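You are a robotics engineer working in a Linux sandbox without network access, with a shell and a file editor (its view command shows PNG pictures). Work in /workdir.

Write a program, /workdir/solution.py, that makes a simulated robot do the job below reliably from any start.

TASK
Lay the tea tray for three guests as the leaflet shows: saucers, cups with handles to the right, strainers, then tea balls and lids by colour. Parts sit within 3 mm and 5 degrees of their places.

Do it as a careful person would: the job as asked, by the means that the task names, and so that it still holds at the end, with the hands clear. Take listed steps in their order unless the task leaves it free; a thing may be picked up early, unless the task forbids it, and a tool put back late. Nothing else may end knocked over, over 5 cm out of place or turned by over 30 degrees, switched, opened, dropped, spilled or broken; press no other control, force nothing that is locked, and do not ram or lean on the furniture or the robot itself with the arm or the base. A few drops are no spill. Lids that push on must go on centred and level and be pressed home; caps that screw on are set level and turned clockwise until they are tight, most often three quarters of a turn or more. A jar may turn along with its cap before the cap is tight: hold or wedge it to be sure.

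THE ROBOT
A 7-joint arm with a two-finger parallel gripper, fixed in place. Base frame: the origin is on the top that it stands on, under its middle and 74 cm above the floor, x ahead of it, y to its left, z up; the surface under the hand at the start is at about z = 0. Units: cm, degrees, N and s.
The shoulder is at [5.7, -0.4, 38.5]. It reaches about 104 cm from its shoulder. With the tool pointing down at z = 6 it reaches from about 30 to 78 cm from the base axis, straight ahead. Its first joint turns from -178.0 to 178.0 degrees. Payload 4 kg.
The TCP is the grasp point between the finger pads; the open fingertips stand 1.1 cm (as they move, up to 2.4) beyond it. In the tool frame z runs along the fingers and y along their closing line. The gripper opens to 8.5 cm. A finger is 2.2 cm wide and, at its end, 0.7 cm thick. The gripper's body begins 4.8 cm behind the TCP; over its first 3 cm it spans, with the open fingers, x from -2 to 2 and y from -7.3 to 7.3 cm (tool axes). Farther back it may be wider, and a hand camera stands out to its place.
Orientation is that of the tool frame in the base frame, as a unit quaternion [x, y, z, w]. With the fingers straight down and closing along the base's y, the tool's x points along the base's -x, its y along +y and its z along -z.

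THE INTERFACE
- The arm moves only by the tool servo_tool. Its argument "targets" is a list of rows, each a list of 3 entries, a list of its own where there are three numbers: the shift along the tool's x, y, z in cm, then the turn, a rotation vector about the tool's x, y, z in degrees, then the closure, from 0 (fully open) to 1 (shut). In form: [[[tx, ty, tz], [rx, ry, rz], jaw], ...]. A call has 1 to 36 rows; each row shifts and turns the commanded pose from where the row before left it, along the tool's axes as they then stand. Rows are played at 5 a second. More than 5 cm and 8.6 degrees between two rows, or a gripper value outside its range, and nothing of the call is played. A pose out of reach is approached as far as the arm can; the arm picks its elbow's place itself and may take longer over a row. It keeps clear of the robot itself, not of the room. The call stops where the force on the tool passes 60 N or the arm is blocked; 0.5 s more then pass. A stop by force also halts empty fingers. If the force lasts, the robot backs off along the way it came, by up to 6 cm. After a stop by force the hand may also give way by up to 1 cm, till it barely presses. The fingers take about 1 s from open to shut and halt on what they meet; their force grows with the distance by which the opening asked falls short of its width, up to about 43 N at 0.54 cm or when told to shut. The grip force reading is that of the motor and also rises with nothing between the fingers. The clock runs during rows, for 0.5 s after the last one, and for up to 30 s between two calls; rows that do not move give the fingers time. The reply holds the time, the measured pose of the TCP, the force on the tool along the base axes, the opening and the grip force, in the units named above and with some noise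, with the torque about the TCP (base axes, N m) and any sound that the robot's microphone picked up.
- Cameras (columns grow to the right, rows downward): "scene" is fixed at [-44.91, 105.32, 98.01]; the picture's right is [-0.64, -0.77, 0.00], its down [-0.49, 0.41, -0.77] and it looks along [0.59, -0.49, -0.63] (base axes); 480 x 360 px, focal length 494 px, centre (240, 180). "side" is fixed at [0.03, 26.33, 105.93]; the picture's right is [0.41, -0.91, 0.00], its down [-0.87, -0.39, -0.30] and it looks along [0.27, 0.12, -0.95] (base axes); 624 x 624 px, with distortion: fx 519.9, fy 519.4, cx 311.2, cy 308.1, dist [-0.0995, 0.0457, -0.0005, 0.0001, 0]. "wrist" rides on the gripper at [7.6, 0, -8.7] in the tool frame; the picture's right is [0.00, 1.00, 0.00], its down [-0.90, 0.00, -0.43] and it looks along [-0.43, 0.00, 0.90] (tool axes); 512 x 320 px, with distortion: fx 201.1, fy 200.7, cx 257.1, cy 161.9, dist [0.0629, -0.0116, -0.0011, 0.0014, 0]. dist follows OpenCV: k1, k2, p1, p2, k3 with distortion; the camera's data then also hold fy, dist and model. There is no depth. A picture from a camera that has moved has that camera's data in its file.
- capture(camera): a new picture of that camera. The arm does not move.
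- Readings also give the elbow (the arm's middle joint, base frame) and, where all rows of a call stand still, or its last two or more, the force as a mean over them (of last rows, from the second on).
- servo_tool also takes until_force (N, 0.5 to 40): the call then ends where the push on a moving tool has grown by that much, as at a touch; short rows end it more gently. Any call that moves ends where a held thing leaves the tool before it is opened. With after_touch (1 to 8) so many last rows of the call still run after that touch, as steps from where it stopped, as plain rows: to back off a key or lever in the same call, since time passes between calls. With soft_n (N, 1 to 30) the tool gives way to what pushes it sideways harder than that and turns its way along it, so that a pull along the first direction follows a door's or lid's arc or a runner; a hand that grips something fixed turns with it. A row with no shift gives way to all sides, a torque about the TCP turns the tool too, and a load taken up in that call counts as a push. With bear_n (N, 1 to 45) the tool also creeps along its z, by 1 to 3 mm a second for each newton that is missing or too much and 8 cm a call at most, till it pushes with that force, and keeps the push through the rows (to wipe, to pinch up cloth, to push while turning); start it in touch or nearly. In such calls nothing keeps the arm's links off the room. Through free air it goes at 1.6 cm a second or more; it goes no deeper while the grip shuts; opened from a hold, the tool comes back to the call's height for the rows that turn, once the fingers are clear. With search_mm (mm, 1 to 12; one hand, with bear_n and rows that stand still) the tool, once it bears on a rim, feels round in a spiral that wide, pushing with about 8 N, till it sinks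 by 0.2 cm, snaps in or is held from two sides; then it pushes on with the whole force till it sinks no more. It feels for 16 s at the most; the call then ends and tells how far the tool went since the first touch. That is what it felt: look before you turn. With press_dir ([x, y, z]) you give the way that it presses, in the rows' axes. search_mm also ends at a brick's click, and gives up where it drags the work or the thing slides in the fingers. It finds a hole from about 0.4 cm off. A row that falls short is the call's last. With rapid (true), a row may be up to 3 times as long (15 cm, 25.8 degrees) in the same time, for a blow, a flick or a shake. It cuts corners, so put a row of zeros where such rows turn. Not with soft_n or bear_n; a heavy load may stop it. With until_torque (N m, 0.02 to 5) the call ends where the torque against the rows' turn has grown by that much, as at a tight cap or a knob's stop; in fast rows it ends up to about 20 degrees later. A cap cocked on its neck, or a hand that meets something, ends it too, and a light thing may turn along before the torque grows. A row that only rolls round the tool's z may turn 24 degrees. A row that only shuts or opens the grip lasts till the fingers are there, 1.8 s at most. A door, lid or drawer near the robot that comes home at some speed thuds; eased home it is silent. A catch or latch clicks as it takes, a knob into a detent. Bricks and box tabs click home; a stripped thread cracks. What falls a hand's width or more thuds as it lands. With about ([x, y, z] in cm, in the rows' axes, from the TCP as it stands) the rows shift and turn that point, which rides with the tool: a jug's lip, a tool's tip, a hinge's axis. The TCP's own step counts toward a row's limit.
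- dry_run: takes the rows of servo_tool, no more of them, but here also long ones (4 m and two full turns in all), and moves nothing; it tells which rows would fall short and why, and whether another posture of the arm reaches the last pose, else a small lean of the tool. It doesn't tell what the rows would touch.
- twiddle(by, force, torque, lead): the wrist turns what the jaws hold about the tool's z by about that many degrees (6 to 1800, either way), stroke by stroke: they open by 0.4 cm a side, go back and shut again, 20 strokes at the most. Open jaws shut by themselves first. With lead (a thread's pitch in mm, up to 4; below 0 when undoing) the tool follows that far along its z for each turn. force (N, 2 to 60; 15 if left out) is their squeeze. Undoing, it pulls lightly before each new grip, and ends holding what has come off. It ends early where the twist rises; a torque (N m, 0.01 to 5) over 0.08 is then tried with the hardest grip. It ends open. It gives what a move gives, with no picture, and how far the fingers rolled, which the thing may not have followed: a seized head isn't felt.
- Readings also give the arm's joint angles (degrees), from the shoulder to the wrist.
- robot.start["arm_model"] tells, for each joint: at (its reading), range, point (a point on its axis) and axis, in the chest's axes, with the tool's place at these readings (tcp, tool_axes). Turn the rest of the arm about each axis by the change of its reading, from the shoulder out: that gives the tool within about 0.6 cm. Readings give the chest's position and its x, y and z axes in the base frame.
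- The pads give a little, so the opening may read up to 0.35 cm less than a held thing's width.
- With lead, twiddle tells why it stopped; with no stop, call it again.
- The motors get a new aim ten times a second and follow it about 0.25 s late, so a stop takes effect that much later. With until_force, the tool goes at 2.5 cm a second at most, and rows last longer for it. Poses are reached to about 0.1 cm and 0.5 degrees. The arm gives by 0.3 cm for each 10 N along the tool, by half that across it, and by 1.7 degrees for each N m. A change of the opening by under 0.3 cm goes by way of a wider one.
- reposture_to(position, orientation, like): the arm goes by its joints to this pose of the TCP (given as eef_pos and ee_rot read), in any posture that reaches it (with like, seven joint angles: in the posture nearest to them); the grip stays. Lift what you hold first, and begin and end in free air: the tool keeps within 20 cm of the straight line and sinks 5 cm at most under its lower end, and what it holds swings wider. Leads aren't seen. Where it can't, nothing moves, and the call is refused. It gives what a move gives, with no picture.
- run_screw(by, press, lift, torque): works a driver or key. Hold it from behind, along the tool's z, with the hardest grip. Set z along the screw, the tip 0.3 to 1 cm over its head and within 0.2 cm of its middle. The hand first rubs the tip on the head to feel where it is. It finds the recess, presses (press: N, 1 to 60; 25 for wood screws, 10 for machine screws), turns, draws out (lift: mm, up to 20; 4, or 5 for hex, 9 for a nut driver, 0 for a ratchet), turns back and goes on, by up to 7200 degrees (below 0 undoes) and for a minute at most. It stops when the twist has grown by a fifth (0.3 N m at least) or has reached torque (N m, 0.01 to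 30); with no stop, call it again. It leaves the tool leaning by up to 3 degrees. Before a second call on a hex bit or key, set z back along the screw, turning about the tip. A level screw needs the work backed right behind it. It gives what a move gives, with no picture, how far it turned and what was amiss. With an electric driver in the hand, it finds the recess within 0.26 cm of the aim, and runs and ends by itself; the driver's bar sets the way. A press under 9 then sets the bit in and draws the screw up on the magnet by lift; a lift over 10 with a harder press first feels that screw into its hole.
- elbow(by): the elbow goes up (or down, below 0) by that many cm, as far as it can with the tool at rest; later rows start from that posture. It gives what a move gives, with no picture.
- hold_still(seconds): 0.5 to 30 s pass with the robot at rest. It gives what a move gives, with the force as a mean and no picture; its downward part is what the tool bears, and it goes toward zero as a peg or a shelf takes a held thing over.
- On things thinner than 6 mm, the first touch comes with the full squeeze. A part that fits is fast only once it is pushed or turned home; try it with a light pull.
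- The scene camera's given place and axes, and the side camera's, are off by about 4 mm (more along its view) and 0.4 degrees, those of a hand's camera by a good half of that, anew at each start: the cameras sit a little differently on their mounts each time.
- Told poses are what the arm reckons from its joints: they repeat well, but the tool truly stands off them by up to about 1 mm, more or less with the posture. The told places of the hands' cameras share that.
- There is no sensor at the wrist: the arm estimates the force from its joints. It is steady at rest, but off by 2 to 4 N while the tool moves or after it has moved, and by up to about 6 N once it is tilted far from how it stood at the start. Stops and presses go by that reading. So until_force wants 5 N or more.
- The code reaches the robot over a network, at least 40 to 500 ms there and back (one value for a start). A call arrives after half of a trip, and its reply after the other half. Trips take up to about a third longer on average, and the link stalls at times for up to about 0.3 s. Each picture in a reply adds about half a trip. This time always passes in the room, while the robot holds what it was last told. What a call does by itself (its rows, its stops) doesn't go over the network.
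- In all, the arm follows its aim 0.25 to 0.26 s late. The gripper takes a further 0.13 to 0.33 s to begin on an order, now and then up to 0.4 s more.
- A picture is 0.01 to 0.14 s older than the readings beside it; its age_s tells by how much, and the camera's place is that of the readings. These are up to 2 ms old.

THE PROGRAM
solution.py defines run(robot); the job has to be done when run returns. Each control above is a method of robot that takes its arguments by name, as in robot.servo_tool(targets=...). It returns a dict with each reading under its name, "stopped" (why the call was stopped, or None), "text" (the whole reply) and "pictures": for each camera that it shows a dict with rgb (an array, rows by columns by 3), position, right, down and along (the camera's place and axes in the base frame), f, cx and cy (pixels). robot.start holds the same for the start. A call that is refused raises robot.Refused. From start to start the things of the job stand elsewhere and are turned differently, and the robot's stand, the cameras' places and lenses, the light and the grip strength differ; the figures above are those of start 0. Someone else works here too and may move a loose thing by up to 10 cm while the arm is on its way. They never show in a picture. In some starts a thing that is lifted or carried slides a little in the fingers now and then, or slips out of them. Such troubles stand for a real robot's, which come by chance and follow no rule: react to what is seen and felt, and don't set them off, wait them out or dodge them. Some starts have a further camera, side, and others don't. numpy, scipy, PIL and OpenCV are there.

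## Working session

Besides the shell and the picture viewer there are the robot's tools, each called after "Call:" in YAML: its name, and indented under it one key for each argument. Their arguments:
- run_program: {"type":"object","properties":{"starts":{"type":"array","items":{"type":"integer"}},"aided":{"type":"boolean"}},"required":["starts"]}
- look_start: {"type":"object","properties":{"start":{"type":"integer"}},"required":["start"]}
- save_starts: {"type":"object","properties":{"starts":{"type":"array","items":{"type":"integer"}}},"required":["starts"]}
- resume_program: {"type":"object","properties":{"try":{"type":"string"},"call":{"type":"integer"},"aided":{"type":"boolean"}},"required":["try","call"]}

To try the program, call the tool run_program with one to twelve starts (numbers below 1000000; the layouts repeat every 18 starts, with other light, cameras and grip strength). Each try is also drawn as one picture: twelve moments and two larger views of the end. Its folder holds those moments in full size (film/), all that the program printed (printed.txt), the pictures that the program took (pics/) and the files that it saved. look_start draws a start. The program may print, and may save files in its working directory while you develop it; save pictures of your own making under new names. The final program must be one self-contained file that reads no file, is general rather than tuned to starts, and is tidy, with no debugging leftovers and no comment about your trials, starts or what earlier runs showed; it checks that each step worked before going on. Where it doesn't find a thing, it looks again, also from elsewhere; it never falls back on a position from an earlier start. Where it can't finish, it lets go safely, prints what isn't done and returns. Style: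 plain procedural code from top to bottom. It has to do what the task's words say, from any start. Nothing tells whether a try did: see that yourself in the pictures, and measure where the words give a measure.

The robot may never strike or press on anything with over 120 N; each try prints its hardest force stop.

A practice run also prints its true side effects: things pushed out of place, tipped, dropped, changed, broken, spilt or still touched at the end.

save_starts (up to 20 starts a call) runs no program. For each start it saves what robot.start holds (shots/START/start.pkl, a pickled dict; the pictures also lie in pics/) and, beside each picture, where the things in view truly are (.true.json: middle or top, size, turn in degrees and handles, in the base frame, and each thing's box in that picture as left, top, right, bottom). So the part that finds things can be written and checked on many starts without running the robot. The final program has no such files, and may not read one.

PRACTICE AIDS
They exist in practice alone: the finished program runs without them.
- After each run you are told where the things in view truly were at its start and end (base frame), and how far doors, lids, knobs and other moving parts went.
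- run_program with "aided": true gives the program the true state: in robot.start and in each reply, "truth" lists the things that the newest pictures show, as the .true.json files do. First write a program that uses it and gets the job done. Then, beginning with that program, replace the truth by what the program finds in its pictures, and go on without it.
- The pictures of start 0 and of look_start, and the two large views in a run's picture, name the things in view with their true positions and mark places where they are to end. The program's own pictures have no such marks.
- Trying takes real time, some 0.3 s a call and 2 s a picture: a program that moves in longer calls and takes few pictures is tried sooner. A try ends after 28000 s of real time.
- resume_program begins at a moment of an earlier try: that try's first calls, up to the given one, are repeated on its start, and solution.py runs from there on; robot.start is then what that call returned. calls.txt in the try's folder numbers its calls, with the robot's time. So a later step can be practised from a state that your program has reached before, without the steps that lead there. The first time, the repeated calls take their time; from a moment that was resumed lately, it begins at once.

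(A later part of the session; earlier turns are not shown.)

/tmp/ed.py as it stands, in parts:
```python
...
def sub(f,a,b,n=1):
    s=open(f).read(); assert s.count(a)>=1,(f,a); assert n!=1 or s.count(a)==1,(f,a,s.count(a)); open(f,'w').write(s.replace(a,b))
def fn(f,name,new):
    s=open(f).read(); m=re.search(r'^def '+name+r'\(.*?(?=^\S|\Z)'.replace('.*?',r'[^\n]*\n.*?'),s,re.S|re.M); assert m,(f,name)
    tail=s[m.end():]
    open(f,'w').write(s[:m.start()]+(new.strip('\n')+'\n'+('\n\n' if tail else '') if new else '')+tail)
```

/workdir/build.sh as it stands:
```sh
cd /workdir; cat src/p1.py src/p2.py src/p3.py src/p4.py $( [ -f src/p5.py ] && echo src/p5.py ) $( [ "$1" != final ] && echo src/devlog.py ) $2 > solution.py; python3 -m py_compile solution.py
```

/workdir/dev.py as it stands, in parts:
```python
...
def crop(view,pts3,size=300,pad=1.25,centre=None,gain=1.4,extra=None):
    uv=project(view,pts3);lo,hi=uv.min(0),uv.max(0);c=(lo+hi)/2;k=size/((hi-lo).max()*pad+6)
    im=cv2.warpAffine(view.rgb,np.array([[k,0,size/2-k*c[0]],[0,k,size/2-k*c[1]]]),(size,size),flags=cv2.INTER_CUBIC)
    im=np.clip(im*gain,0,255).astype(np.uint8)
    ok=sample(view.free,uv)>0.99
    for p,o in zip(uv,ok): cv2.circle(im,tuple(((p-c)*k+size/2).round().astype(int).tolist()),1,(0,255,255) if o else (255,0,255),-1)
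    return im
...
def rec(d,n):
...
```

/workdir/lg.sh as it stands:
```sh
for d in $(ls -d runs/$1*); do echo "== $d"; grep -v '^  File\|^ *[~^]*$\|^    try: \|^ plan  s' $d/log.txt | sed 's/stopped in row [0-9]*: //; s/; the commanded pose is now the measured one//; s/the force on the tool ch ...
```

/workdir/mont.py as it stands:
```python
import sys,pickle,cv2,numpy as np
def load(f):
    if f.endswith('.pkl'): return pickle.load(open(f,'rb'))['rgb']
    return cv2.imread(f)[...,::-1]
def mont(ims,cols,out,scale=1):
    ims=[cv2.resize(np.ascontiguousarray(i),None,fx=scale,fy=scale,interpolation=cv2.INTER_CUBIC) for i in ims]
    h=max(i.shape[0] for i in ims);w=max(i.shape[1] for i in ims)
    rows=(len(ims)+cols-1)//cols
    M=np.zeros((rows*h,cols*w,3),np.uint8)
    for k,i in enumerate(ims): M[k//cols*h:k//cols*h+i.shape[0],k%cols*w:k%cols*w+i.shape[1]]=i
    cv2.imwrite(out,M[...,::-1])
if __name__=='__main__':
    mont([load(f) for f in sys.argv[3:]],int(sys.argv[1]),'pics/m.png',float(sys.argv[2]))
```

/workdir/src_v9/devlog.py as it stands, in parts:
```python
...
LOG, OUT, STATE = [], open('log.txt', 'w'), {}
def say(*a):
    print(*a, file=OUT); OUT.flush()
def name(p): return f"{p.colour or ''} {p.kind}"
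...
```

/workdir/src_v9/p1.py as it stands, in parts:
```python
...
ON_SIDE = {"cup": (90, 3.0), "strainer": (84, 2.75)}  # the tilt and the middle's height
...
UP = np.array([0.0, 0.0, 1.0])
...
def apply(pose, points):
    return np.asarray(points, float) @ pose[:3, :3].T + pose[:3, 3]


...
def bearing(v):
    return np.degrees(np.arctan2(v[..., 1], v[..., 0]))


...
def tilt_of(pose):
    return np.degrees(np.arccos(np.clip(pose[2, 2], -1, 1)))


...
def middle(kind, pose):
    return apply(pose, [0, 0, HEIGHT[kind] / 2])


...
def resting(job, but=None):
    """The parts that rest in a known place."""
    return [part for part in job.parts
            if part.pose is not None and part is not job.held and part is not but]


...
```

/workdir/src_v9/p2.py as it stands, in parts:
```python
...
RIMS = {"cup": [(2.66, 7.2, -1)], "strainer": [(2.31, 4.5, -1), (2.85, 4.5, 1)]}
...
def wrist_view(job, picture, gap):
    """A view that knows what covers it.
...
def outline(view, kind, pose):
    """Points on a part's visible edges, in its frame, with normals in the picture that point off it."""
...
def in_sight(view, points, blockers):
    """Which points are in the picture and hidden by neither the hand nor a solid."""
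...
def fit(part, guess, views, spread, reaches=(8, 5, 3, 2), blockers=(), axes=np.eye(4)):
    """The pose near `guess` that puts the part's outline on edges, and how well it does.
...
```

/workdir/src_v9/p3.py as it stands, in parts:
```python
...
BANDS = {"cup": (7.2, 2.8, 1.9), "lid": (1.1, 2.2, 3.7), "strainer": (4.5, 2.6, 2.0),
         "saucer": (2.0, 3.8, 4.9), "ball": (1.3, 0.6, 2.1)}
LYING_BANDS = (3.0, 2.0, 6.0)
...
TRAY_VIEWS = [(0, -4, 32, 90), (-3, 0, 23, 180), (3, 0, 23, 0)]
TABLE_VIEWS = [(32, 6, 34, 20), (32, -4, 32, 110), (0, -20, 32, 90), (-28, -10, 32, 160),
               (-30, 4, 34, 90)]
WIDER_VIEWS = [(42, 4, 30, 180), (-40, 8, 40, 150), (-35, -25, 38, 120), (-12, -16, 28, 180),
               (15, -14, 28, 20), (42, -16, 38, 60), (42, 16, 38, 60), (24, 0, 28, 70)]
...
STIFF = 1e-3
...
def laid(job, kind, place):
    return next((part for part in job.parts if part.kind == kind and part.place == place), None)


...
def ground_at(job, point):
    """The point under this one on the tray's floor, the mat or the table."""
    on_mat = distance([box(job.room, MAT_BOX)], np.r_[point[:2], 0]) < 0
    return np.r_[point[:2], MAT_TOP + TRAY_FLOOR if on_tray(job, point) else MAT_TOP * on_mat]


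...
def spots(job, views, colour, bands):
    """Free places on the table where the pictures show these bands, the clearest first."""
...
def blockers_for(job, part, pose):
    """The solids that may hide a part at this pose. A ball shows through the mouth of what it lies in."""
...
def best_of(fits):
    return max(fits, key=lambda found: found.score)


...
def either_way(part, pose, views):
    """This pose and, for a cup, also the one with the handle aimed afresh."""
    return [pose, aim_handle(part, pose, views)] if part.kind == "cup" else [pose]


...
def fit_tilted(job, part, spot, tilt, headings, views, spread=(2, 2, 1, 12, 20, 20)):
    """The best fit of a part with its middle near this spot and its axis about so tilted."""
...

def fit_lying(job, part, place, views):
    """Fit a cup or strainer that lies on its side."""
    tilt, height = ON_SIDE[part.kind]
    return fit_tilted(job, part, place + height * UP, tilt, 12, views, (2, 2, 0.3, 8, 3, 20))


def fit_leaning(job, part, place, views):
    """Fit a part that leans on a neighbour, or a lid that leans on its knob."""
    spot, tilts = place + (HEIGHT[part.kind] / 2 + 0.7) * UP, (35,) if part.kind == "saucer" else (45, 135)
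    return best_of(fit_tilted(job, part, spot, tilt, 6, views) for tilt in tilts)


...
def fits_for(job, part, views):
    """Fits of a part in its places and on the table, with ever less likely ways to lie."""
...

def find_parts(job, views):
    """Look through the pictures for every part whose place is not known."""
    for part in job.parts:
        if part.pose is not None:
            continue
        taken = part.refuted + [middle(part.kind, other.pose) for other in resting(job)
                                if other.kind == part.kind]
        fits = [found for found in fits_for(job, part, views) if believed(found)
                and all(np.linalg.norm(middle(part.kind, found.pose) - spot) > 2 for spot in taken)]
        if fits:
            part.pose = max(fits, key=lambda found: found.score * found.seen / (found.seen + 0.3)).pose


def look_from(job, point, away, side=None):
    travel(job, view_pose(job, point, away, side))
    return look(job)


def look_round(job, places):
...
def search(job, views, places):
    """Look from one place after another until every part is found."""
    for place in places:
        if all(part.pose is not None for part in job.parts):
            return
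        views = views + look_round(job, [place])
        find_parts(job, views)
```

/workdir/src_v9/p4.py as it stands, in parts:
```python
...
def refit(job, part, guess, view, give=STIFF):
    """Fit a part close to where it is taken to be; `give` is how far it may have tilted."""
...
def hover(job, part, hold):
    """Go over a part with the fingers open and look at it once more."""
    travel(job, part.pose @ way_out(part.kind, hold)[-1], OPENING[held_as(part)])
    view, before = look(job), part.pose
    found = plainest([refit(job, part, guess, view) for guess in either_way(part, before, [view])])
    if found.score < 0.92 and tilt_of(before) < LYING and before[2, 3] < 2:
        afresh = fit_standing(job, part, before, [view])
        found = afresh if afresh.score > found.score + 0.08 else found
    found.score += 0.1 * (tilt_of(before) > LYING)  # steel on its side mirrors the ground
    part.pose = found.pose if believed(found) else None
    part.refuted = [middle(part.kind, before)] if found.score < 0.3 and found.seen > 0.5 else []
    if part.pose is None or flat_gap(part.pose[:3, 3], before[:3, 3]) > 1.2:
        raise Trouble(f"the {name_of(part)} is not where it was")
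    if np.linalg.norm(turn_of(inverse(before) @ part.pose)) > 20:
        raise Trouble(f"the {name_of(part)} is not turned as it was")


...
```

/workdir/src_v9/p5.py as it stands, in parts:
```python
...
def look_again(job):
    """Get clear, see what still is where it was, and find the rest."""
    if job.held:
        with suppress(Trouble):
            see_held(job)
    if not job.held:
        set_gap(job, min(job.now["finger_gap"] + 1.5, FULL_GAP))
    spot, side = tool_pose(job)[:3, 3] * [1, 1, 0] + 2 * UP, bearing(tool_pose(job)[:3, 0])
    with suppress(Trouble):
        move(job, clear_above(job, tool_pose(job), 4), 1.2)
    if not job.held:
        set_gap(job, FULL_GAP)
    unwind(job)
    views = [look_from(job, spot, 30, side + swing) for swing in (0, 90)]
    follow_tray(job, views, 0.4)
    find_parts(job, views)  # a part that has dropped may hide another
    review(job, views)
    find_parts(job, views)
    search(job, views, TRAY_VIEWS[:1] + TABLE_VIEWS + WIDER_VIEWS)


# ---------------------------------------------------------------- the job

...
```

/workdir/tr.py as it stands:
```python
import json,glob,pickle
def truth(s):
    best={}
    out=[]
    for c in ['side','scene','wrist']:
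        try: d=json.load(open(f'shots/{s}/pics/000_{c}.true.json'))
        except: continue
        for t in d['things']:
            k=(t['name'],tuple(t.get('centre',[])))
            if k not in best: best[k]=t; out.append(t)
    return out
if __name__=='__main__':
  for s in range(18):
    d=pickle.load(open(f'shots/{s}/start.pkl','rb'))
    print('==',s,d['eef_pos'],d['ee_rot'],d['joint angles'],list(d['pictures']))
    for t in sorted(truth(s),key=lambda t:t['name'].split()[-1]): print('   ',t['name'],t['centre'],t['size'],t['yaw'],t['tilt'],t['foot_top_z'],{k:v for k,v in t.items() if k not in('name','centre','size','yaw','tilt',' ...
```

View /workdir/runs/058_start500/film.png

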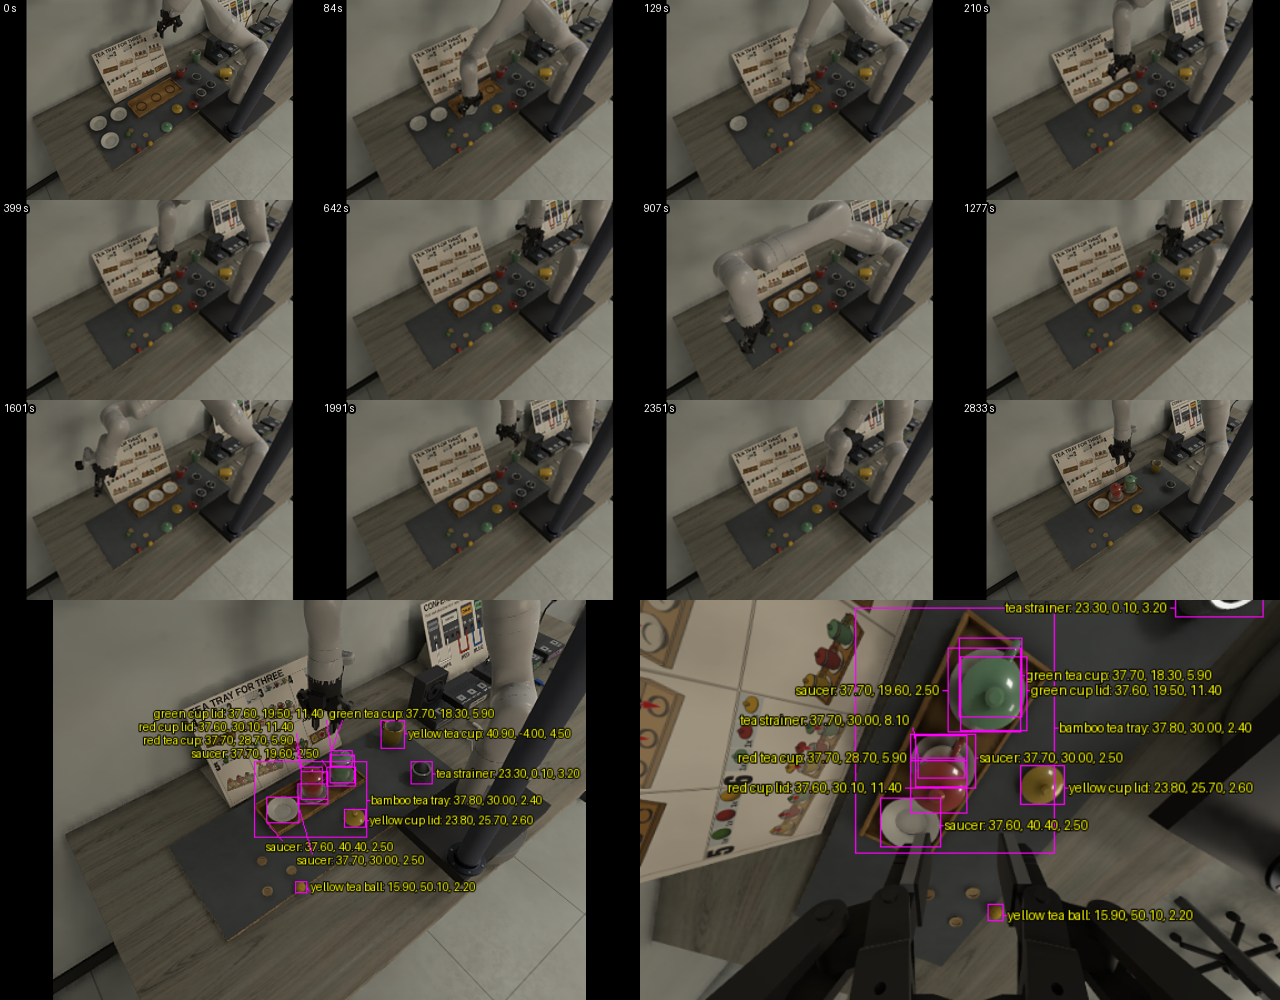

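```bash
cd /workdir; cp solution.py final_v1.py; ls runs/058_start500 | head; ls runs/058_start500/pics | wc -l; ls runs/058_start500/pics | head -5; grep capture runs/058_start500/calls.txt | sed -n '20,50p' | tr '\n' ';'; sh build.sh dev
```

```text
calls.txt
film
film.png
pics
printed.txt
solution.py
536
000_scene.json
000_scene.png
000_side.json
000_side.png
000_wrist.json
72 153.5 s capture;75 159.9 s capture;77 162.4 s capture;83 172.8 s capture;85 177.0 s capture;87 182.1 s capture;89 187.9 s capture;94 194.6 s capture;96 199.2 s capture;98 210.6 s capture;100 218.0 s capture;102 227.5 s capture;104 236.6 s capture;106 246.2 s capture;108 257.0 s capture;110 270.3 s capture;112 284.3 s capture;114 296.4 s capture;116 307.2 s capture;118 323.6 s capture;120 337.5 s capture;122 350.3 s capture;124 363.2 s capture;126 378.1 s capture;128 383.8 s capture;133 394.9 s capture;135 398.9 s capture;137 411.2 s capture;139 422.0 s capture;141 433.5 s capture;143 444.9 s capture;
```

```bash
cd /workdir && cat > /tmp/x_short.py <<'E'

_la2 = look_again
def look_again(job):
    STATE['n'] = STATE.get('n', 0) + 1
    say('  refuted', [(name(p), p.refuted) for p in job.parts if p.refuted])
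    if STATE['n'] > 1: raise RuntimeError('enough')
    _la2(job)
E
sh build.sh dev /tmp/x_short.py
```

```text
(no output)
```

Call:
run_program:
  starts: [500]
  aided: true

```text
start 500: the program ran to its end; ended at 241 s after 115 calls; force stops 0; side effects: none; picture: runs/059_start500/film.png
truly, at the start (base frame, cm): bamboo tea tray middle [37.8, 30.0, 2.4], turned -90.0 degrees; saucer middle [41.8, 65.0, 1.9], turned -90.0 degrees; yellow tea cup middle [25.0, -15.3, 2.3], turned 147.0 degrees; tea strainer middle [33.1, 2.2, 3.2], turned -175.0 degrees; yellow tea ball middle [15.9, 50.1, 2.2], turned 99.0 degrees; yellow cup lid middle [23.8, 25.7, 2.6], turned 95.0 degrees; saucer middle [29.3, 65.0, 1.9], turned -90.0 degrees; red tea cup middle [42.3, 6.2, 4.5], turned -90.0 degrees; tea strainer middle [22.3, 9.0, 3.2], turned -90.0 degrees; red tea ball middle [16.7, 56.4, 2.2], turned 173.0 degrees; red cup lid middle [20.4, 16.8, 2.6], turned -80.0 degrees; saucer middle [40.3, 53.5, 1.9], turned -90.0 degrees; green tea cup middle [48.5, -10.5, 4.5], turned 17.0 degrees; tea strainer middle [23.3, 0.1, 3.2], turned 110.0 degrees; green tea ball middle [27.0, 56.0, 2.2], turned -97.0 degrees; green cup lid middle [18.3, 37.6, 2.6], turned -180.0 degrees
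truly, at the end (base frame, cm): bamboo tea tray middle [37.9, 30.0, 2.4], turned -90.0 degrees; saucer middle [37.6, 19.6, 2.5], turned -150.0 degrees; yellow tea cup middle [41.0, -4.0, 4.5], turned -1.0 degrees; tea strainer middle [33.1, 2.2, 3.2], turned -175.0 degrees; yellow tea ball middle [15.9, 50.1, 2.2], turned 99.0 degrees; yellow cup lid middle [23.8, 25.7, 2.6], turned 95.0 degrees; saucer middle [37.7, 40.5, 2.5], turned -157.0 degrees; red tea cup middle [42.3, 6.2, 4.5], turned -90.0 degrees; tea strainer middle [22.3, 9.0, 3.2], turned -90.0 degrees; red tea ball middle [16.7, 56.4, 2.2], turned 173.0 degrees; red cup lid middle [20.4, 16.8, 2.6], turned -80.0 degrees; saucer middle [37.7, 30.0, 2.5], turned -159.0 degrees; green tea cup middle [48.5, -10.5, 4.5], turned 17.0 degrees; tea strainer middle [23.3, 0.1, 3.2], turned 110.0 degrees; green tea ball middle [27.0, 56.0, 2.2], turned -97.0 degrees; green cup lid middle [18.3, 37.6, 2.6], turned -180.0 degrees
Looking again: the yellow cup is not turned as it was.
in run
    lay_all(job)
    ~~~~~~~^^^^^
  File "solution.py", line 1727, in lay_all
    do_step(job, *step, tries[step] - 1)
    ~~~~~~~^^^^^^^^^^^^^^^^^^^^^^^^^^^^^
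  File "solution.py", line 1802, in new
    try: r = old(*a, **k)
             ~~~^^^^^^^^^
  File "solution.py", line 1678, in do_step
    return dig_out(job, blocker or part)
  File "solution.py", line 1603, in dig_out
    look_again(job)
    ~~~~~~~~~~^^^^^
  File "solution.py", line 1860, in look_again
    if STATE['n'] > 1: raise RuntimeError('enough')
                       ^^^^^^^^^^^^^^^^^^^^^^^^^^^^
RuntimeError: enough
```

```bash
cd /workdir && sh lg.sh 059 | tail -20 | cut -c1-190; sh lg.sh 055_start434 | grep -A22 "ASIDE green cup" | head -34 | cut -c1-190; ls runs/058_start500/pics | grep wrist.png | sed -n '22,30p' | tr '\n' ' '; cat runs/058_start500/pics/$(ls runs/058_start500/pics | grep wrist.json | sed -n 25p)
```

```text
 review lost [] v30 
 found [] v30
ASIDE yellow cup
HOVER yellow cup [ 28.1 -12.6 2.6] polar [-47. 26. 4. -80. 13. 15.] t 207.4 [ 54 27 19 110 -12 45 -88]
 refit yellow cup v31 s0.86/1.00 d [-0.15 -0.04 0.14] err [ 0.12 0.18 -0.11] tilt 88.2/90 yaw 0.9
 refit yellow cup v31 s0.86/1.00 d [-0.15 -0.04 0.14] err [ 0.12 0.18 -0.11] tilt 88.2/90 yaw 0.9
 held v32 0.63 d [-0.05 0.02 0.02] [ 0.3 0. -0.1] err [ 0.02 0.16 -0.1 ] tilt 88.0/90 yaw 1.1 gap 5.96 39.8
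 PUTAWAY yellow cup
 spare [39.49 -4.04 0.9 ] tilt 0 cost [0.16] [ -8. 33. 9. 56. 58. -40.]
 held v33 0.86 d [ 0.1 -0.03 -0.04] [-0.4 -0. 0.1] err [-0.08 -0. -0.12] tilt 0.4/2 yaw 0.4 gap 5.96 39.5
 touch -0.01 [4.1, -0.5, 1.6] [ -8. 33. 9. 56. 58. -39.]
 refuted []
Traceback (most recent call last):
RuntimeError: enough
END laid 3 t 240.5 cpu 24
ASIDE green cup
HOVER green cup [ 39.1 -33.5 2.9] polar [-46. 52. 4. 3. 32. 2.] t 244.9 [ 3 42 2 97 -2 40 45]
 refit green cup v35 s0.87/1.00 d [-0.09 -0.06 0.03] err [-0.02 -0.09 -0.05] tilt 90.6/90 yaw 1.0
 refit green cup v35 s0.87/1.00 d [-0.09 -0.06 0.03] err [-0.02 -0.09 -0.05] tilt 90.6/90 yaw 1.0
 held v36 0.84 d [-0.1 0.08 -0. ] [ 0.2 -0. 0. ] err [-0.11 -0.04 -0.09] tilt 90.9/90 yaw 0.5 gap 5.98 32.0
 PUTAWAY green cup
 spare [ 25.13 -17.62 3.88] tilt 90 cost [6.31] [-42. 31. 5. 2. 0. -0.]
 held v37 0.84 d [ 0.02 -0.02 0. ] [ 0.3 -0. 0. ] err [-0.05 -0.02 0.01] tilt 90.1/89 yaw 1.4 gap 5.98 32.1
 touch 0.09 [-1.0, 0.5, 1.3] [-42. 31. 5. 2. -0. 0.]
 follow v39 s0.96/0.44 [54.84 1.52] -135.11 [0. 0.]
 found [] v39
 review lost ['green cup'] v39 cu0.06/2.0
 found [('green cup', [21.4, -22.5, 3.8], 'err [ 0.76 0.88 -0.39] tilt 89.5/90 yaw 178.0')] v39
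ASIDE green cup
HOVER green cup [ 21.4 -22.5 3.8] polar [-52. 35. 5. 13. -2. 20.] t 285.2 [-33 16 16 127 -7 37 99]
 refit green cup v40 s0.78/1.00 d [-0.1 0.08 -0.01] err [ 0.64 0.92 -0.39] tilt 89.1/90 yaw 176.1
 refit green cup v40 s0.86/1.00 d [-0.08 0.08 -0.01] err [-0.09 0.03 -0.03] tilt 89.0/90 yaw 1.2
!! hover: the green cup is not turned as it was [-29 52 34 103 -28 55 38]
 follow v42 s0.88/0.34 [54.84 1.52] -135.11 [0. 0.]
 found [] v42
 review lost [] v42 
 found [] v42
 follow v44 s0.93/1.71 [54.85 1.53] -135.15 [0.01 0. ]
 review lost [] v44 
 found [] v44
ASIDE green cup
HOVER green cup [ 21.3 -22.5 3.8] polar [-52. 35. 5. 11. -10. 17.] t 315.2 [ 34 41 56 101 -39 60 -68]
 refit green cup v45 s0.83/1.00 d [0.03 0. 0.02] err [-0.06 0.04 -0.03] tilt 89.1/90 yaw 1.0
 refit green cup v45 s0.83/1.00 d [0.03 0. 0.02] err [-0.06 0.04 -0.03] tilt 89.1/90 yaw 1.0
 held v46 0.79 d [-0.01 0.03 0. ] [-0.7 -0. 0.3] err [-0.15 0.01 -0.04] tilt 89.0/90 yaw 1.0 gap 5.98 32.0
 PUTAWAY green cup
 spare [ 34.25 -22.06 0.9 ] tilt 0 cost [0.15] [-39. 35. 9. 60. 61. -35.]
 held v47 0.87 d [ 0.02 0.01 -0.01] [ 0.9 0. -0.3] err [ 0.03 -0.03 -0.03] tilt 0.2/1 yaw 0.9 gap 5.98 32.3
 touch -0.05 [0.5, 1.8, 1.6] [-39. 35. 9. 59. 60. -37.]
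092_wrist.png 095_wrist.png 102_wrist.png 104_wrist.png 107_wrist.png 109_wrist.png 115_wrist.png 117_wrist.png 120_wrist.png {"position": [39.12, 40.49, 31.5], "right": [0.9643, -0.265, -0.0007], "down": [-0.2391, -0.8712, 0.4287], "along": [-0.1142, -0.4131, -0.9034], "f": 201.1, "cx": 257.1, "cy": 161.9, "fy": 200.7, "dist": [0.0629, -0.0116, -0.0011, 0.0014, 0], "model": "radial", "age_s": 0.038}
```

```bash
cd /workdir && sh lg.sh 059 | grep -v "held\|centre\|touch\|tray v" | head -40 | cut -c1-190;  python3 - <<'E'
import glob,re
for d in sorted(glob.glob('runs/0[3-5]*_start*')):
    try: L=open(d+'/log.txt').read().split('\n')
    except: continue
    for i,l in enumerate(L):
        if l.startswith('ASIDE') and 'cup' in l and i+2<len(L) and re.search(r'/(8|9)\d yaw',L[i+2]):
            print(d[5:],re.search(r'\[.*?\]',L[i+1]).group(0),re.sub(r' +',' ',L[i+2])[6:140])
E
```

```text
== runs/059_start500
 follow v7 s0.88/2.36 [37.59 30. ] -90.03 [ 0.02 -0.04]
survey [ 0.02 -0.11 0.29] [ 0.05 -0.03 -0.02] [37.59 30. 0.9 ] []
HOVER saucer [29.3 65. 0.9] polar [70. 67. 3. 2. 0. -0.] t 57.1 [-36 25 -20 114 13 43 98]
 refit saucer v9 s1.00/1.00 d [ 0.01 -0.02 0.04] err [ 0. -0.04 0.04] tilt 0.0/0
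 seated saucer v13 s0.99/1.00 d [0.01 0.02 0.05] err [-0.08 -0.05 0.05] tilt 0.0/0
 INPLACE saucer [-0.05 0.02] tilt 0.0 
HOVER saucer [40.3 53.5 0.9] polar [57. 62. 3. 11. 0. -0.] t 99.8 [ 59 48 7 98 -9 35 -43]
 refit saucer v14 s0.99/1.00 d [-0.01 -0.04 0.06] err [-0.02 -0.04 0.06] tilt 0.0/0
 seated saucer v18 s0.99/1.00 d [0.02 0.04 0.06] err [-0.09 0.02 0.06] tilt 0.0/0
 INPLACE saucer [-0.02 0.02] tilt 0.0 
HOVER saucer [41.8 64.9 0.9] polar [61. 72. 3. -1. -0. -0.] t 137.0 [ 52 42 7 114 -10 24 -38]
 refit saucer v19 s1.00/1.00 d [0.03 0. 0.05] err [ 0.01 -0.06 0.05] tilt 0.0/0
 seated saucer v23 s0.99/1.00 d [0.02 0.03 0.04] err [0.01 0. 0.04] tilt 0.0/0
 INPLACE saucer [-0.01 0.02] tilt 0.0 
 follow v25 s0.95/1.80 [37.64 29.99] -90.08 [ 0.05 -0.01]
 review lost [] v25 
 found [] v25
ASIDE yellow cup
HOVER yellow cup [ 27.6 -12.8 2.5] polar [-49. 26. 4. -72. 40. 10.] t 178.3 [ 55 26 20 111 -12 45 -88]
 refit yellow cup v26 s0.56/1.00 d [0.48 0.19 0.03] err [ 1.7 -0.65 1.56] tilt 85.9/90 yaw -174.5
 refit yellow cup v26 s0.75/1.00 d [0.55 0.18 0.04] err [ 0.21 0.26 -0.1 ] tilt 86.2/90 yaw 1.1
!! hover: the yellow cup is not turned as it was [-71 56 19 115 -47 59 9]
 refuted []
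 follow v28 s0.95/0.30 [37.64 29.99] -90.08 [0. 0.]
 found [] v28
 review lost [] v28 sa0.68/0.6
 found [] v28
 follow v30 s0.94/1.80 [37.66 29.99] -90.08 [ 0.02 -0.01]
 review lost [] v30 
 found [] v30
ASIDE yellow cup
HOVER yellow cup [ 28.1 -12.6 2.6] polar [-47. 26. 4. -80. 13. 15.] t 207.4 [ 54 27 19 110 -12 45 -88]
 refit yellow cup v31 s0.86/1.00 d [-0.15 -0.04 0.14] err [ 0.12 0.18 -0.11] tilt 88.2/90 yaw 0.9
 refit yellow cup v31 s0.86/1.00 d [-0.15 -0.04 0.14] err [ 0.12 0.18 -0.11] tilt 88.2/90 yaw 0.9
 PUTAWAY yellow cup
 spare [39.49 -4.04 0.9 ] tilt 0 cost [0.16] [ -8. 33. 9. 56. 58. -40.]
 refuted []
Traceback (most recent call last):
032_start50 [ 27.8 -12.9   3. ]  yellow cup v23 s0.93/1.00 d [0.08 0.03 0.2 ] err [ 0. -0.05 0.18] tilt 90.1/90 yaw -0.4
032_start56 [ 39.2 -33.5   3. ]  green cup v33 s0.88/0.90 d [-0.09 -0. -0. ] err [ 0.08 0.01 -0.01] tilt 90.2/90 yaw 0.8
044_start101 [48.7 10.6  3. ]  green cup v53 s0.57/1.00 d [-0.01 -0.09 -0.1 ] err [ 0.17 -0.11 0.2 ] tilt 81.6/84 yaw 1.7
044_start101 [48.6 10.5  3. ]  green cup v57 s0.57/1.00 d [ 0.02 0. -0.05] err [ 0.2 -0.12 0.25] tilt 81.6/84 yaw 0.6
044_start104 [ 27.9 -12.9   3. ]  yellow cup v30 s0.82/1.00 d [ 0.08 0.09 -0.08] err [ 0.03 -0.03 0.04] tilt 89.4/90 yaw 0.3
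044_start110 [ 39.1 -33.5   2.9]  green cup v42 s0.84/0.89 d [-0.15 0.06 0.01] err [-0.03 0.06 -0.06] tilt 90.0/90 yaw 0.9
044_start110 [ 30.8 -16.4   3.7]  green cup v47 s0.85/1.00 d [0.06 0.03 0.05] err [ 0.03 0.06 -0.01] tilt 89.1/90 yaw 0.7
045_start112 [29.  37.1  3.7]  green cup v41 s0.76/1.00 d [ 0.24 -0. 0.01] err [ 0. -0.05 -0.04] tilt 89.1/90 yaw -0.4
045_start114 [44.8 12.1  3.8]  green cup v67 s0.83/1.00 d [ 0.06 0.22 -0.04] err [0. 0.1 0.04] tilt 88.9/90 yaw -0.2
049_start212 [ 27.7 -12.8   2.5]  yellow cup v32 s0.52/1.00 d [0.34 0.2 0.04] err [ 1.57 -0.6 1.58] tilt 86.4/90 yaw -173.6
049_start218 [ 39.1 -33.4   2.9]  green cup v40 s0.81/1.00 d [-0.07 0.08 0.05] err [ 0.01 0.18 -0.03] tilt 90.0/90 yaw 0.4
050_start410 [ 27.7 -12.9   2.7]  yellow cup v26 s0.92/1.00 d [0.24 0.22 0.11] err [ 0.11 0.16 -0.06] tilt 88.6/90 yaw 0.8
050_start416 [ 39.1 -33.5   2.9]  green cup v35 s0.87/1.00 d [-0.09 0.03 0. ] err [ 0.04 0.01 -0.11] tilt 89.9/90 yaw 0.9
051_start423 [29.7 35.4  3.8]  red cup v39 s0.68/1.00 d [0.08 0.04 0. ] err [0. 0.06 0.04] tilt 89.0/90 yaw 0.0
051_start427 [30.3 35.   3.7]  green cup v70 s0.80/1.00 d [ 0.2 0.11 -0.01] err [ 0.09 -0.04 -0.11] tilt 89.7/90 yaw -0.4
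051_start432 [30.9 44.2  3.8]  red cup v47 s0.76/1.00 d [-0.07 -0.18 -0.05] err [-0.15 -0.22 -0.11] tilt 89.9/90 yaw 0.4
051_start432 [21.2 40.4  3.9]  red cup v52 s0.76/1.00 d [-0.32 0.04 -0.09] err [-0.02 0.05 0.03] tilt 89.3/90 yaw -0.6
051_start432 [37.  21.1  3.8]  green cup v68 s0.79/1.00 d [0.06 0.1 0. ] err [0.06 0.1 0.05] tilt 89.1/90 yaw -1.2
055_start434 [ 39.1 -33.5   2.9]  green cup v35 s0.87/1.00 d [-0.09 -0.06 0.03] err [-0.02 -0.09 -0.05] tilt 90.6/90 yaw 1.0
055_start434 [ 21.4 -22.5   3.8]  green cup v40 s0.78/1.00 d [-0.1 0.08 -0.01] err [ 0.64 0.92 -0.39] tilt 89.1/90 yaw 176.1
055_start434 [ 21.3 -22.5   3.8]  green cup v45 s0.83/1.00 d [0.03 0. 0.02] err [-0.06 0.04 -0.03] tilt 89.1/90 yaw 1.0
056_start420 [31.2 32.2  3.8]  red cup v46 s0.81/1.00 d [ 0. -0.03 0.05] err [ 0. -0.07 -0.03] tilt 90.0/90 yaw -0.1
056_start420 [38.  5.  4.]  red cup v51 s0.82/1.00 d [-0.01 0.04 -0.07] err [ 0.07 -0.04 0.13] tilt 89.9/90 yaw -0.5
056_start444 [45.9 -0.2  3.9]  green cup v41 s0.87/1.00 d [-0.03 -0.05 -0.11] err [0.04 0. 0.06] tilt 89.2/90 yaw 1.1
059_start500 [ 27.6 -12.8   2.5]  yellow cup v26 s0.56/1.00 d [0.48 0.19 0.03] err [ 1.7 -0.65 1.56] tilt 85.9/90 yaw -174.5
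059_start500 [ 28.1 -12.6   2.6]  yellow cup v31 s0.86/1.00 d [-0.15 -0.04 0.14] err [ 0.12 0.18 -0.11] tilt 88.2/90 yaw 0.9
```

```bash
cd /workdir && cat > /tmp/t3.py <<'E'
exec(open('dev.py').read())
from PIL import Image
def pic(f):
    p=json.load(open(f[:-4]+'.json'));p['rgb']=np.array(Image.open(f).convert('RGB'));return p
job,v=rec('runs/059_start500',25)
F=sorted(glob.glob('runs/058_start500/pics/*_wrist.png'))
calls=[l.split() for l in open('runs/058_start500/calls.txt')]
cup=[p for p in job.parts if p.kind=='cup' and p.colour=='yellow'][0]
true=rec('runs/059_start500',31)[0]; tp=[p for p in true.parts if p.kind=='cup' and p.colour=='yellow'][0].pose
E
cat > /tmp/t4.py <<'E'
exec(open('/tmp/t3.py').read())
print(len(F),len(calls),sum('capture' in c for c in calls))
print([f[-14:-10] for f in F[:50]])
print([ (c[0],c[1]) for c in calls if 'capture' in c][:45])
E
python3 /tmp/t4.py
```

```text
266 708 265
['/000', '/003', '/006', '/009', '/011', '/014', '/016', '/019', '/021', '/024', '/029', '/033', '/035', '/052', '/054', '/059', '/063', '/065', '/081', '/084', '/089', '/092', '/095', '/102', '/104', '/107', '/109', '/115', '/117', '/120', '/122', '/125', '/127', '/130', '/132', '/135', '/137', '/140', '/142', '/145', '/147', '/150', '/152', '/155', '/157', '/162', '/165', '/167', '/170', '/172']
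[('2', '7.3'), ('4', '12.4'), ('6', '17.8'), ('8', '21.6'), ('10', '26.2'), ('12', '30.8'), ('14', '34.4'), ('16', '38.6'), ('18', '70.2'), ('22', '79.1'), ('25', '84.1'), ('27', '86.6'), ('41', '103.3'), ('43', '107.5'), ('47', '116.2'), ('50', '121.9'), ('52', '124.4'), ('66', '141.1'), ('68', '145.3'), ('72', '153.5'), ('75', '159.9'), ('77', '162.4'), ('83', '172.8'), ('85', '177.0'), ('87', '182.1'), ('89', '187.9'), ('94', '194.6'), ('96', '199.2'), ('98', '210.6'), ('100', '218.0'), ('102', '227.5'), ('104', '236.6'), ('106', '246.2'), ('108', '257.0'), ('110', '270.3'), ('112', '284.3'), ('114', '296.4'), ('116', '307.2'), ('118', '323.6'), ('120', '337.5'), ('122', '350.3'), ('124', '363.2'), ('126', '378.1'), ('128', '383.8'), ('133', '394.9')]
```

```bash
cd /workdir && cat > /tmp/t4.py <<'E'
exec(open('/tmp/t3.py').read())
V=[wrist_view(job,pic(f),8.5) for f in F[1:45]]
ims=[]
for i in list(range(0,9))+list(range(25,44)):
    v=V[i]; pts=apply(tp,outline(v,'cup',tp)[0]); 
    vis=in_sight(v,pts,()).mean()
    if vis>0.15:
        r=fit(cup,tp,[v],[STIFF]*6,(2,),blockers_for(job,cup,tp))
        print(i,round(vis,2),round(r.score,2),round(r.seen,2),round(np.linalg.norm(v.pose[:3,3]-tp[:3,3])))
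        ims.append(crop(v,pts,250,1.6))
rows=[np.hstack((ims+[ims[0]*0]*5)[k:k+5]) for k in range(0,len(ims),5)]
Image.fromarray(np.vstack(rows)).save('pics/m.png')
E
python3 /tmp/t4.py
```

```text
0 0.44 0.58 0.44 53
3 1.0 0.51 1.0 38
4 0.88 0.56 0.88 35
25 1.0 0.52 1.0 23
26 1.0 0.62 1.0 31
27 1.0 0.39 1.0 30
29 1.0 0.51 1.0 38
30 0.9 0.51 0.9 35
34 1.0 0.47 1.0 32
39 1.0 0.53 1.0 35
41 1.0 0.54 1.0 35
42 0.58 0.58 0.58 61
```

View /workdir/pics/m.png

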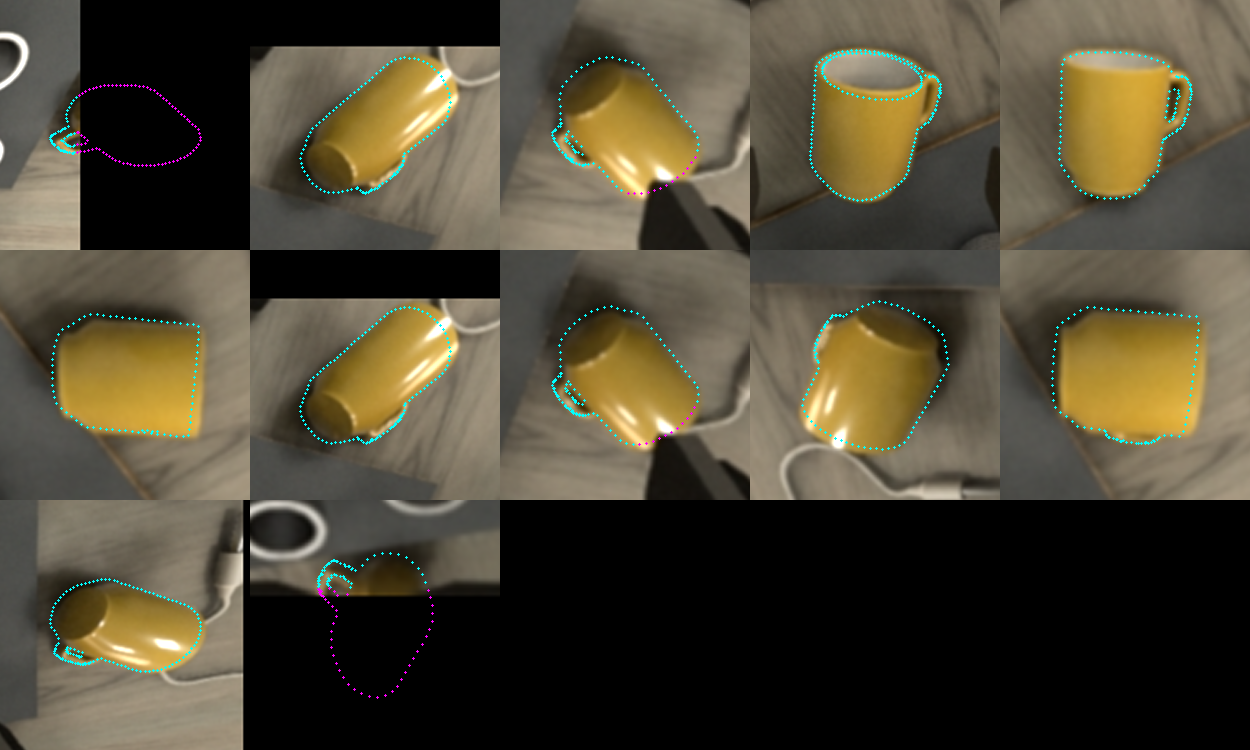

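```bash
cd /workdir && cat > /tmp/t4.py <<'E'
exec(open('/tmp/t3.py').read())
V=[wrist_view(job,pic(f),8.5) for f in F[1:45]]
def rep(r): return f"s{r.score:.2f}/{r.seen:.1f} mid {middle('cup',r.pose)} tilt {tilt_of(r.pose):.0f} head {bearing(r.pose[:3,2]):.0f} handle {r.pose[:3,0]}"
print('ref',rep(SimpleNamespace(pose=tp,score=0,seen=0)))
cup.pose=None
for vs in (V[0:9],V[26:28],V[26:31],V[26:35]):
    print('spots',spots(job,vs,'yellow',BANDS['cup'])[:5].round(1).tolist(),spots(job,vs,'yellow',LYING_BANDS)[:3].round(1).tolist())
    fs=sorted(fits_for(job,cup,vs),key=lambda r:-r.score)
    for r in fs[:3]: print('  ',rep(r))
    if vs[0] is V[0]:
        v=wrist_view(job,pic(F[26]),7.8)
        for g in either_way(cup,fs[0].pose,[v]): print('  hover',rep(refit(job,cup,g,v)))
E
python3 /tmp/t4.py
```

```text
ref s0.00/0.0 mid [ 26.13 -15.62   2.82] tilt 86 head -124 handle [-0.74  0.46 -0.49]
spots [[24.1, -14.8, 0.0], [31.3, -16.9, 0.9], [25.0, -19.3, 0.9], [29.5, -8.2, 0.9], [26.2, -9.1, 0.0]] [[27.1, -13.6, 0.9], [37.9, 35.3, 0.9]]
   s0.39/2.2 mid [ 26.36 -14.6    2.61] tilt 87 head -96 handle [-0.91  0.08 -0.41]
   s0.29/1.7 mid [ 24.22 -15.32   2.7 ] tilt 10 head -150 handle [ 0.45 -0.89 -0.01]
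   s0.26/2.2 mid [ 28.44 -13.24   3.6 ] tilt 180 head 159 handle [-1.   -0.07  0.  ]
  hover s0.31/1.0 mid [ 26.36 -15.49   2.63] tilt 88 head -110 handle [-0.87  0.31 -0.38]
  hover s0.31/1.0 mid [ 26.36 -15.49   2.63] tilt 88 head -110 handle [-0.87  0.31 -0.38]
spots [[23.2, -20.8, 0.0], [36.4, 11.0, 0.0]] [[24.4, -16.3, 0.9], [24.7, -16.0, 0.9], [24.7, -16.3, 0.9]]
   s0.82/2.0 mid [ 25.88 -15.83   3.03] tilt 90 head -122 handle [-0.71  0.46 -0.53]
   s0.82/2.0 mid [ 25.88 -15.83   3.03] tilt 90 head -122 handle [-0.71  0.45 -0.53]
   s0.82/2.0 mid [ 25.88 -15.83   3.03] tilt 90 head -122 handle [-0.71  0.45 -0.53]
spots [[44.8, 38.0, 0.0], [44.8, 41.6, 0.0], [23.2, -20.8, 0.0]] [[26.2, -14.5, 0.9], [41.2, 46.7, 0.9], [34.9, 46.7, 0.9]]
   s0.81/3.8 mid [ 25.89 -15.86   3.05] tilt 90 head -123 handle [-0.71  0.45 -0.53]
   s0.31/0.7 mid [35.27 46.32  3.97] tilt 88 head -70 handle [-0.64 -0.26 -0.72]
   s0.30/3.9 mid [ 25.64 -16.66   3.6 ] tilt 180 head 179 handle [ 0.67  0.75 -0.  ]
spots [[24.1, -14.2, 0.9]] [[26.5, -14.5, 0.9], [14.2, 49.1, 0.0], [17.8, 49.7, 0.9]]
   s0.81/4.8 mid [ 25.87 -15.85   3.04] tilt 90 head -123 handle [-0.71  0.45 -0.53]
   s0.32/4.9 mid [ 25.7  -16.68   3.6 ] tilt 180 head -177 handle [ 0.64  0.77 -0.  ]
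   s0.25/5.0 mid [ 27.5  -14.24   3.6 ] tilt 180 head -173 handle [-0.16 -0.99  0.  ]
```

```bash
cd /workdir && python3 - <<'E'
exec(open('/tmp/ed.py').read())
fn('src/p3.py','fit_lying','''
def fit_lying(job, part, place, views):
    """Fit a cup or strainer that lies on its side, and again from where a middling fit puts it."""
    (tilt, height), fits = ON_SIDE[part.kind], []
    for _ in range(3):
        fits.append(fit_tilted(job, part, place + height * UP, tilt, 12, views, (2, 2, 0.3, 8, 3, 20)))
        place, last = ground_at(job, middle(part.kind, fits[-1].pose)), place
        if not 0.3 < fits[-1].score < 0.8 or np.linalg.norm(place - last) < 0.5:
            break
    return best_of(fits)
''')
fn('src/p3.py','find_parts','''
def find_parts(job, views):
    """Look through the pictures for every part whose place is not known.

    Where a close look has just shown no such part, only a very clear fit counts.
    """
    for part in job.parts:
        if part.pose is not None:
            continue
        taken = [middle(part.kind, other.pose) for other in resting(job) if other.kind == part.kind]
        fits = []
        for found in filter(believed, fits_for(job, part, views)):
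            barred = taken if found.score > 0.75 and found.seen > 1.5 else taken + part.refuted
            if all(np.linalg.norm(middle(part.kind, found.pose) - spot) > 2 for spot in barred):
                fits.append(found)
        if fits:
            part.pose = max(fits, key=lambda found: found.score * found.seen / (found.seen + 0.3)).pose
''')
sub('src/p5.py','''    search(job, views, TRAY_VIEWS[:1] + TABLE_VIEWS + WIDER_VIEWS)
''','''    search(job, views, TRAY_VIEWS[:1] + TABLE_VIEWS + WIDER_VIEWS)
    for part in job.parts:
        part.refuted = []
''')
sub('src/p4.py','''        found = afresh if afresh.score > found.score + 0.08 else found
''','''        found = afresh if afresh.score > found.score + 0.08 else found
    elif found.score < 0.65 and part.kind in RIMS and abs(tilt_of(before) - 90) < 30:
        afresh = fit_lying(job, part, ground_at(job, middle(part.kind, before)), [view])
        found = afresh if afresh.score > found.score + 0.15 else found
''')
E
cat > /tmp/t4.py <<'E'
exec(open('/tmp/t3.py').read())
V=[wrist_view(job,pic(f),8.5) for f in F[1:45]]
def rep(r): return f"s{r.score:.2f}/{r.seen:.1f} mid {middle('cup',r.pose)} tilt {tilt_of(r.pose):.0f} head {bearing(r.pose[:3,2]):.0f} handle {r.pose[:3,0]}"
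cup.pose=None
for vs in (V[0:9],V[0:8],V[26:28]):
    t=time.time();fs=sorted(fits_for(job,cup,vs),key=lambda r:-r.score)
    for r in fs[:2]: print('  ',rep(r),round(time.time()-t,1))
v=wrist_view(job,pic(F[26]),7.8)
for p in ([26.36,-14.6,0],[27.5,-14,0],[25,-14,0]): print('hover',rep(fit_lying(job,cup,ground_at(job,np.array(p)),[v])))
for d in ('044_start104','049_start212','050_start410','059_start500','055_start434','050_start416'):
    try:
        n=8
        R=[rec('runs/'+d,i) for i in range(n+2)]
        j=R[-1][0]; k=[i for i,(a,b) in enumerate(R) if any(p.pose is not None for p in a.parts)][0]
        j=R[k][0]
        vs=[wrist_view(j,b.picture,8.5) for a,b in R[:k]]
        c=[p for p in j.parts if p.kind=='cup' and (p.pose is None or tilt_of(p.pose)>45)][0]; old=c.pose; c.pose=None
        print(d,k,rep(best_of(fits_for(j,c,vs))),'old',None if old is None else middle('cup',old))
    except Exception as e: print(d,repr(e))
E
python3 /tmp/t4.py
```

```text
   s0.76/2.3 mid [ 25.83 -15.88   2.97] tilt 91 head -123 handle [-0.71  0.46 -0.54] 7.8
   s0.29/1.7 mid [ 24.22 -15.32   2.7 ] tilt 10 head -150 handle [ 0.45 -0.89 -0.01] 7.8
   s0.76/2.3 mid [ 25.83 -15.88   2.97] tilt 91 head -123 handle [-0.71  0.46 -0.54] 8.6
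   s0.29/1.7 mid [ 24.22 -15.32   2.7 ] tilt 10 head -150 handle [ 0.45 -0.89 -0.01] 8.6
   s0.82/2.0 mid [ 25.88 -15.83   3.03] tilt 90 head -122 handle [-0.71  0.46 -0.53] 2.4
   s0.82/2.0 mid [ 25.88 -15.83   3.03] tilt 90 head -122 handle [-0.71  0.45 -0.53] 2.4
hover s0.87/1.0 mid [ 25.96 -15.79   3.02] tilt 90 head -123 handle [-0.72  0.46 -0.52]
hover s0.40/1.0 mid [ 27.16 -14.01   2.84] tilt 88 head 55 handle [-0.6   0.46 -0.66]
hover s0.86/1.0 mid [ 25.95 -15.8    3.04] tilt 90 head -123 handle [-0.72  0.46 -0.52]
044_start104 8 s0.81/1.8 mid [ 25.92 -15.92   2.95] tilt 89 head -123 handle [-0.69  0.44 -0.58] old None
049_start212 8 s0.81/1.8 mid [ 25.74 -15.94   2.71] tilt 88 head -123 handle [-0.68  0.42 -0.6 ] old None
050_start410 8 s0.86/1.8 mid [ 25.8  -15.99   2.81] tilt 86 head -122 handle [-0.7   0.39 -0.59] old None
059_start500 8 s0.72/2.2 mid [ 25.89 -15.82   3.08] tilt 89 head -121 handle [-0.72  0.43 -0.53] old None
055_start434 8 s0.83/1.0 mid [ 41.73 -35.99   2.92] tilt 91 head -43 handle [-0.56 -0.61  0.56] old [ 41.73 -35.99   2.92]
050_start416 8 s0.88/1.0 mid [ 41.8  -35.98   2.89] tilt 90 head -43 handle [-0.56 -0.61  0.56] old [ 41.8  -35.98   2.89]
```

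```bash
cd /workdir && cat > /tmp/x_short.py <<'E'

def next_step(job, tries):
    for kind in ('saucer', 'cup'):
        for place in range(3):
            if not laid(job, kind, place) and tries[kind, place] < 5: return kind, place
E
sh build.sh dev /tmp/x_short.py
```

```text
(no output)
```

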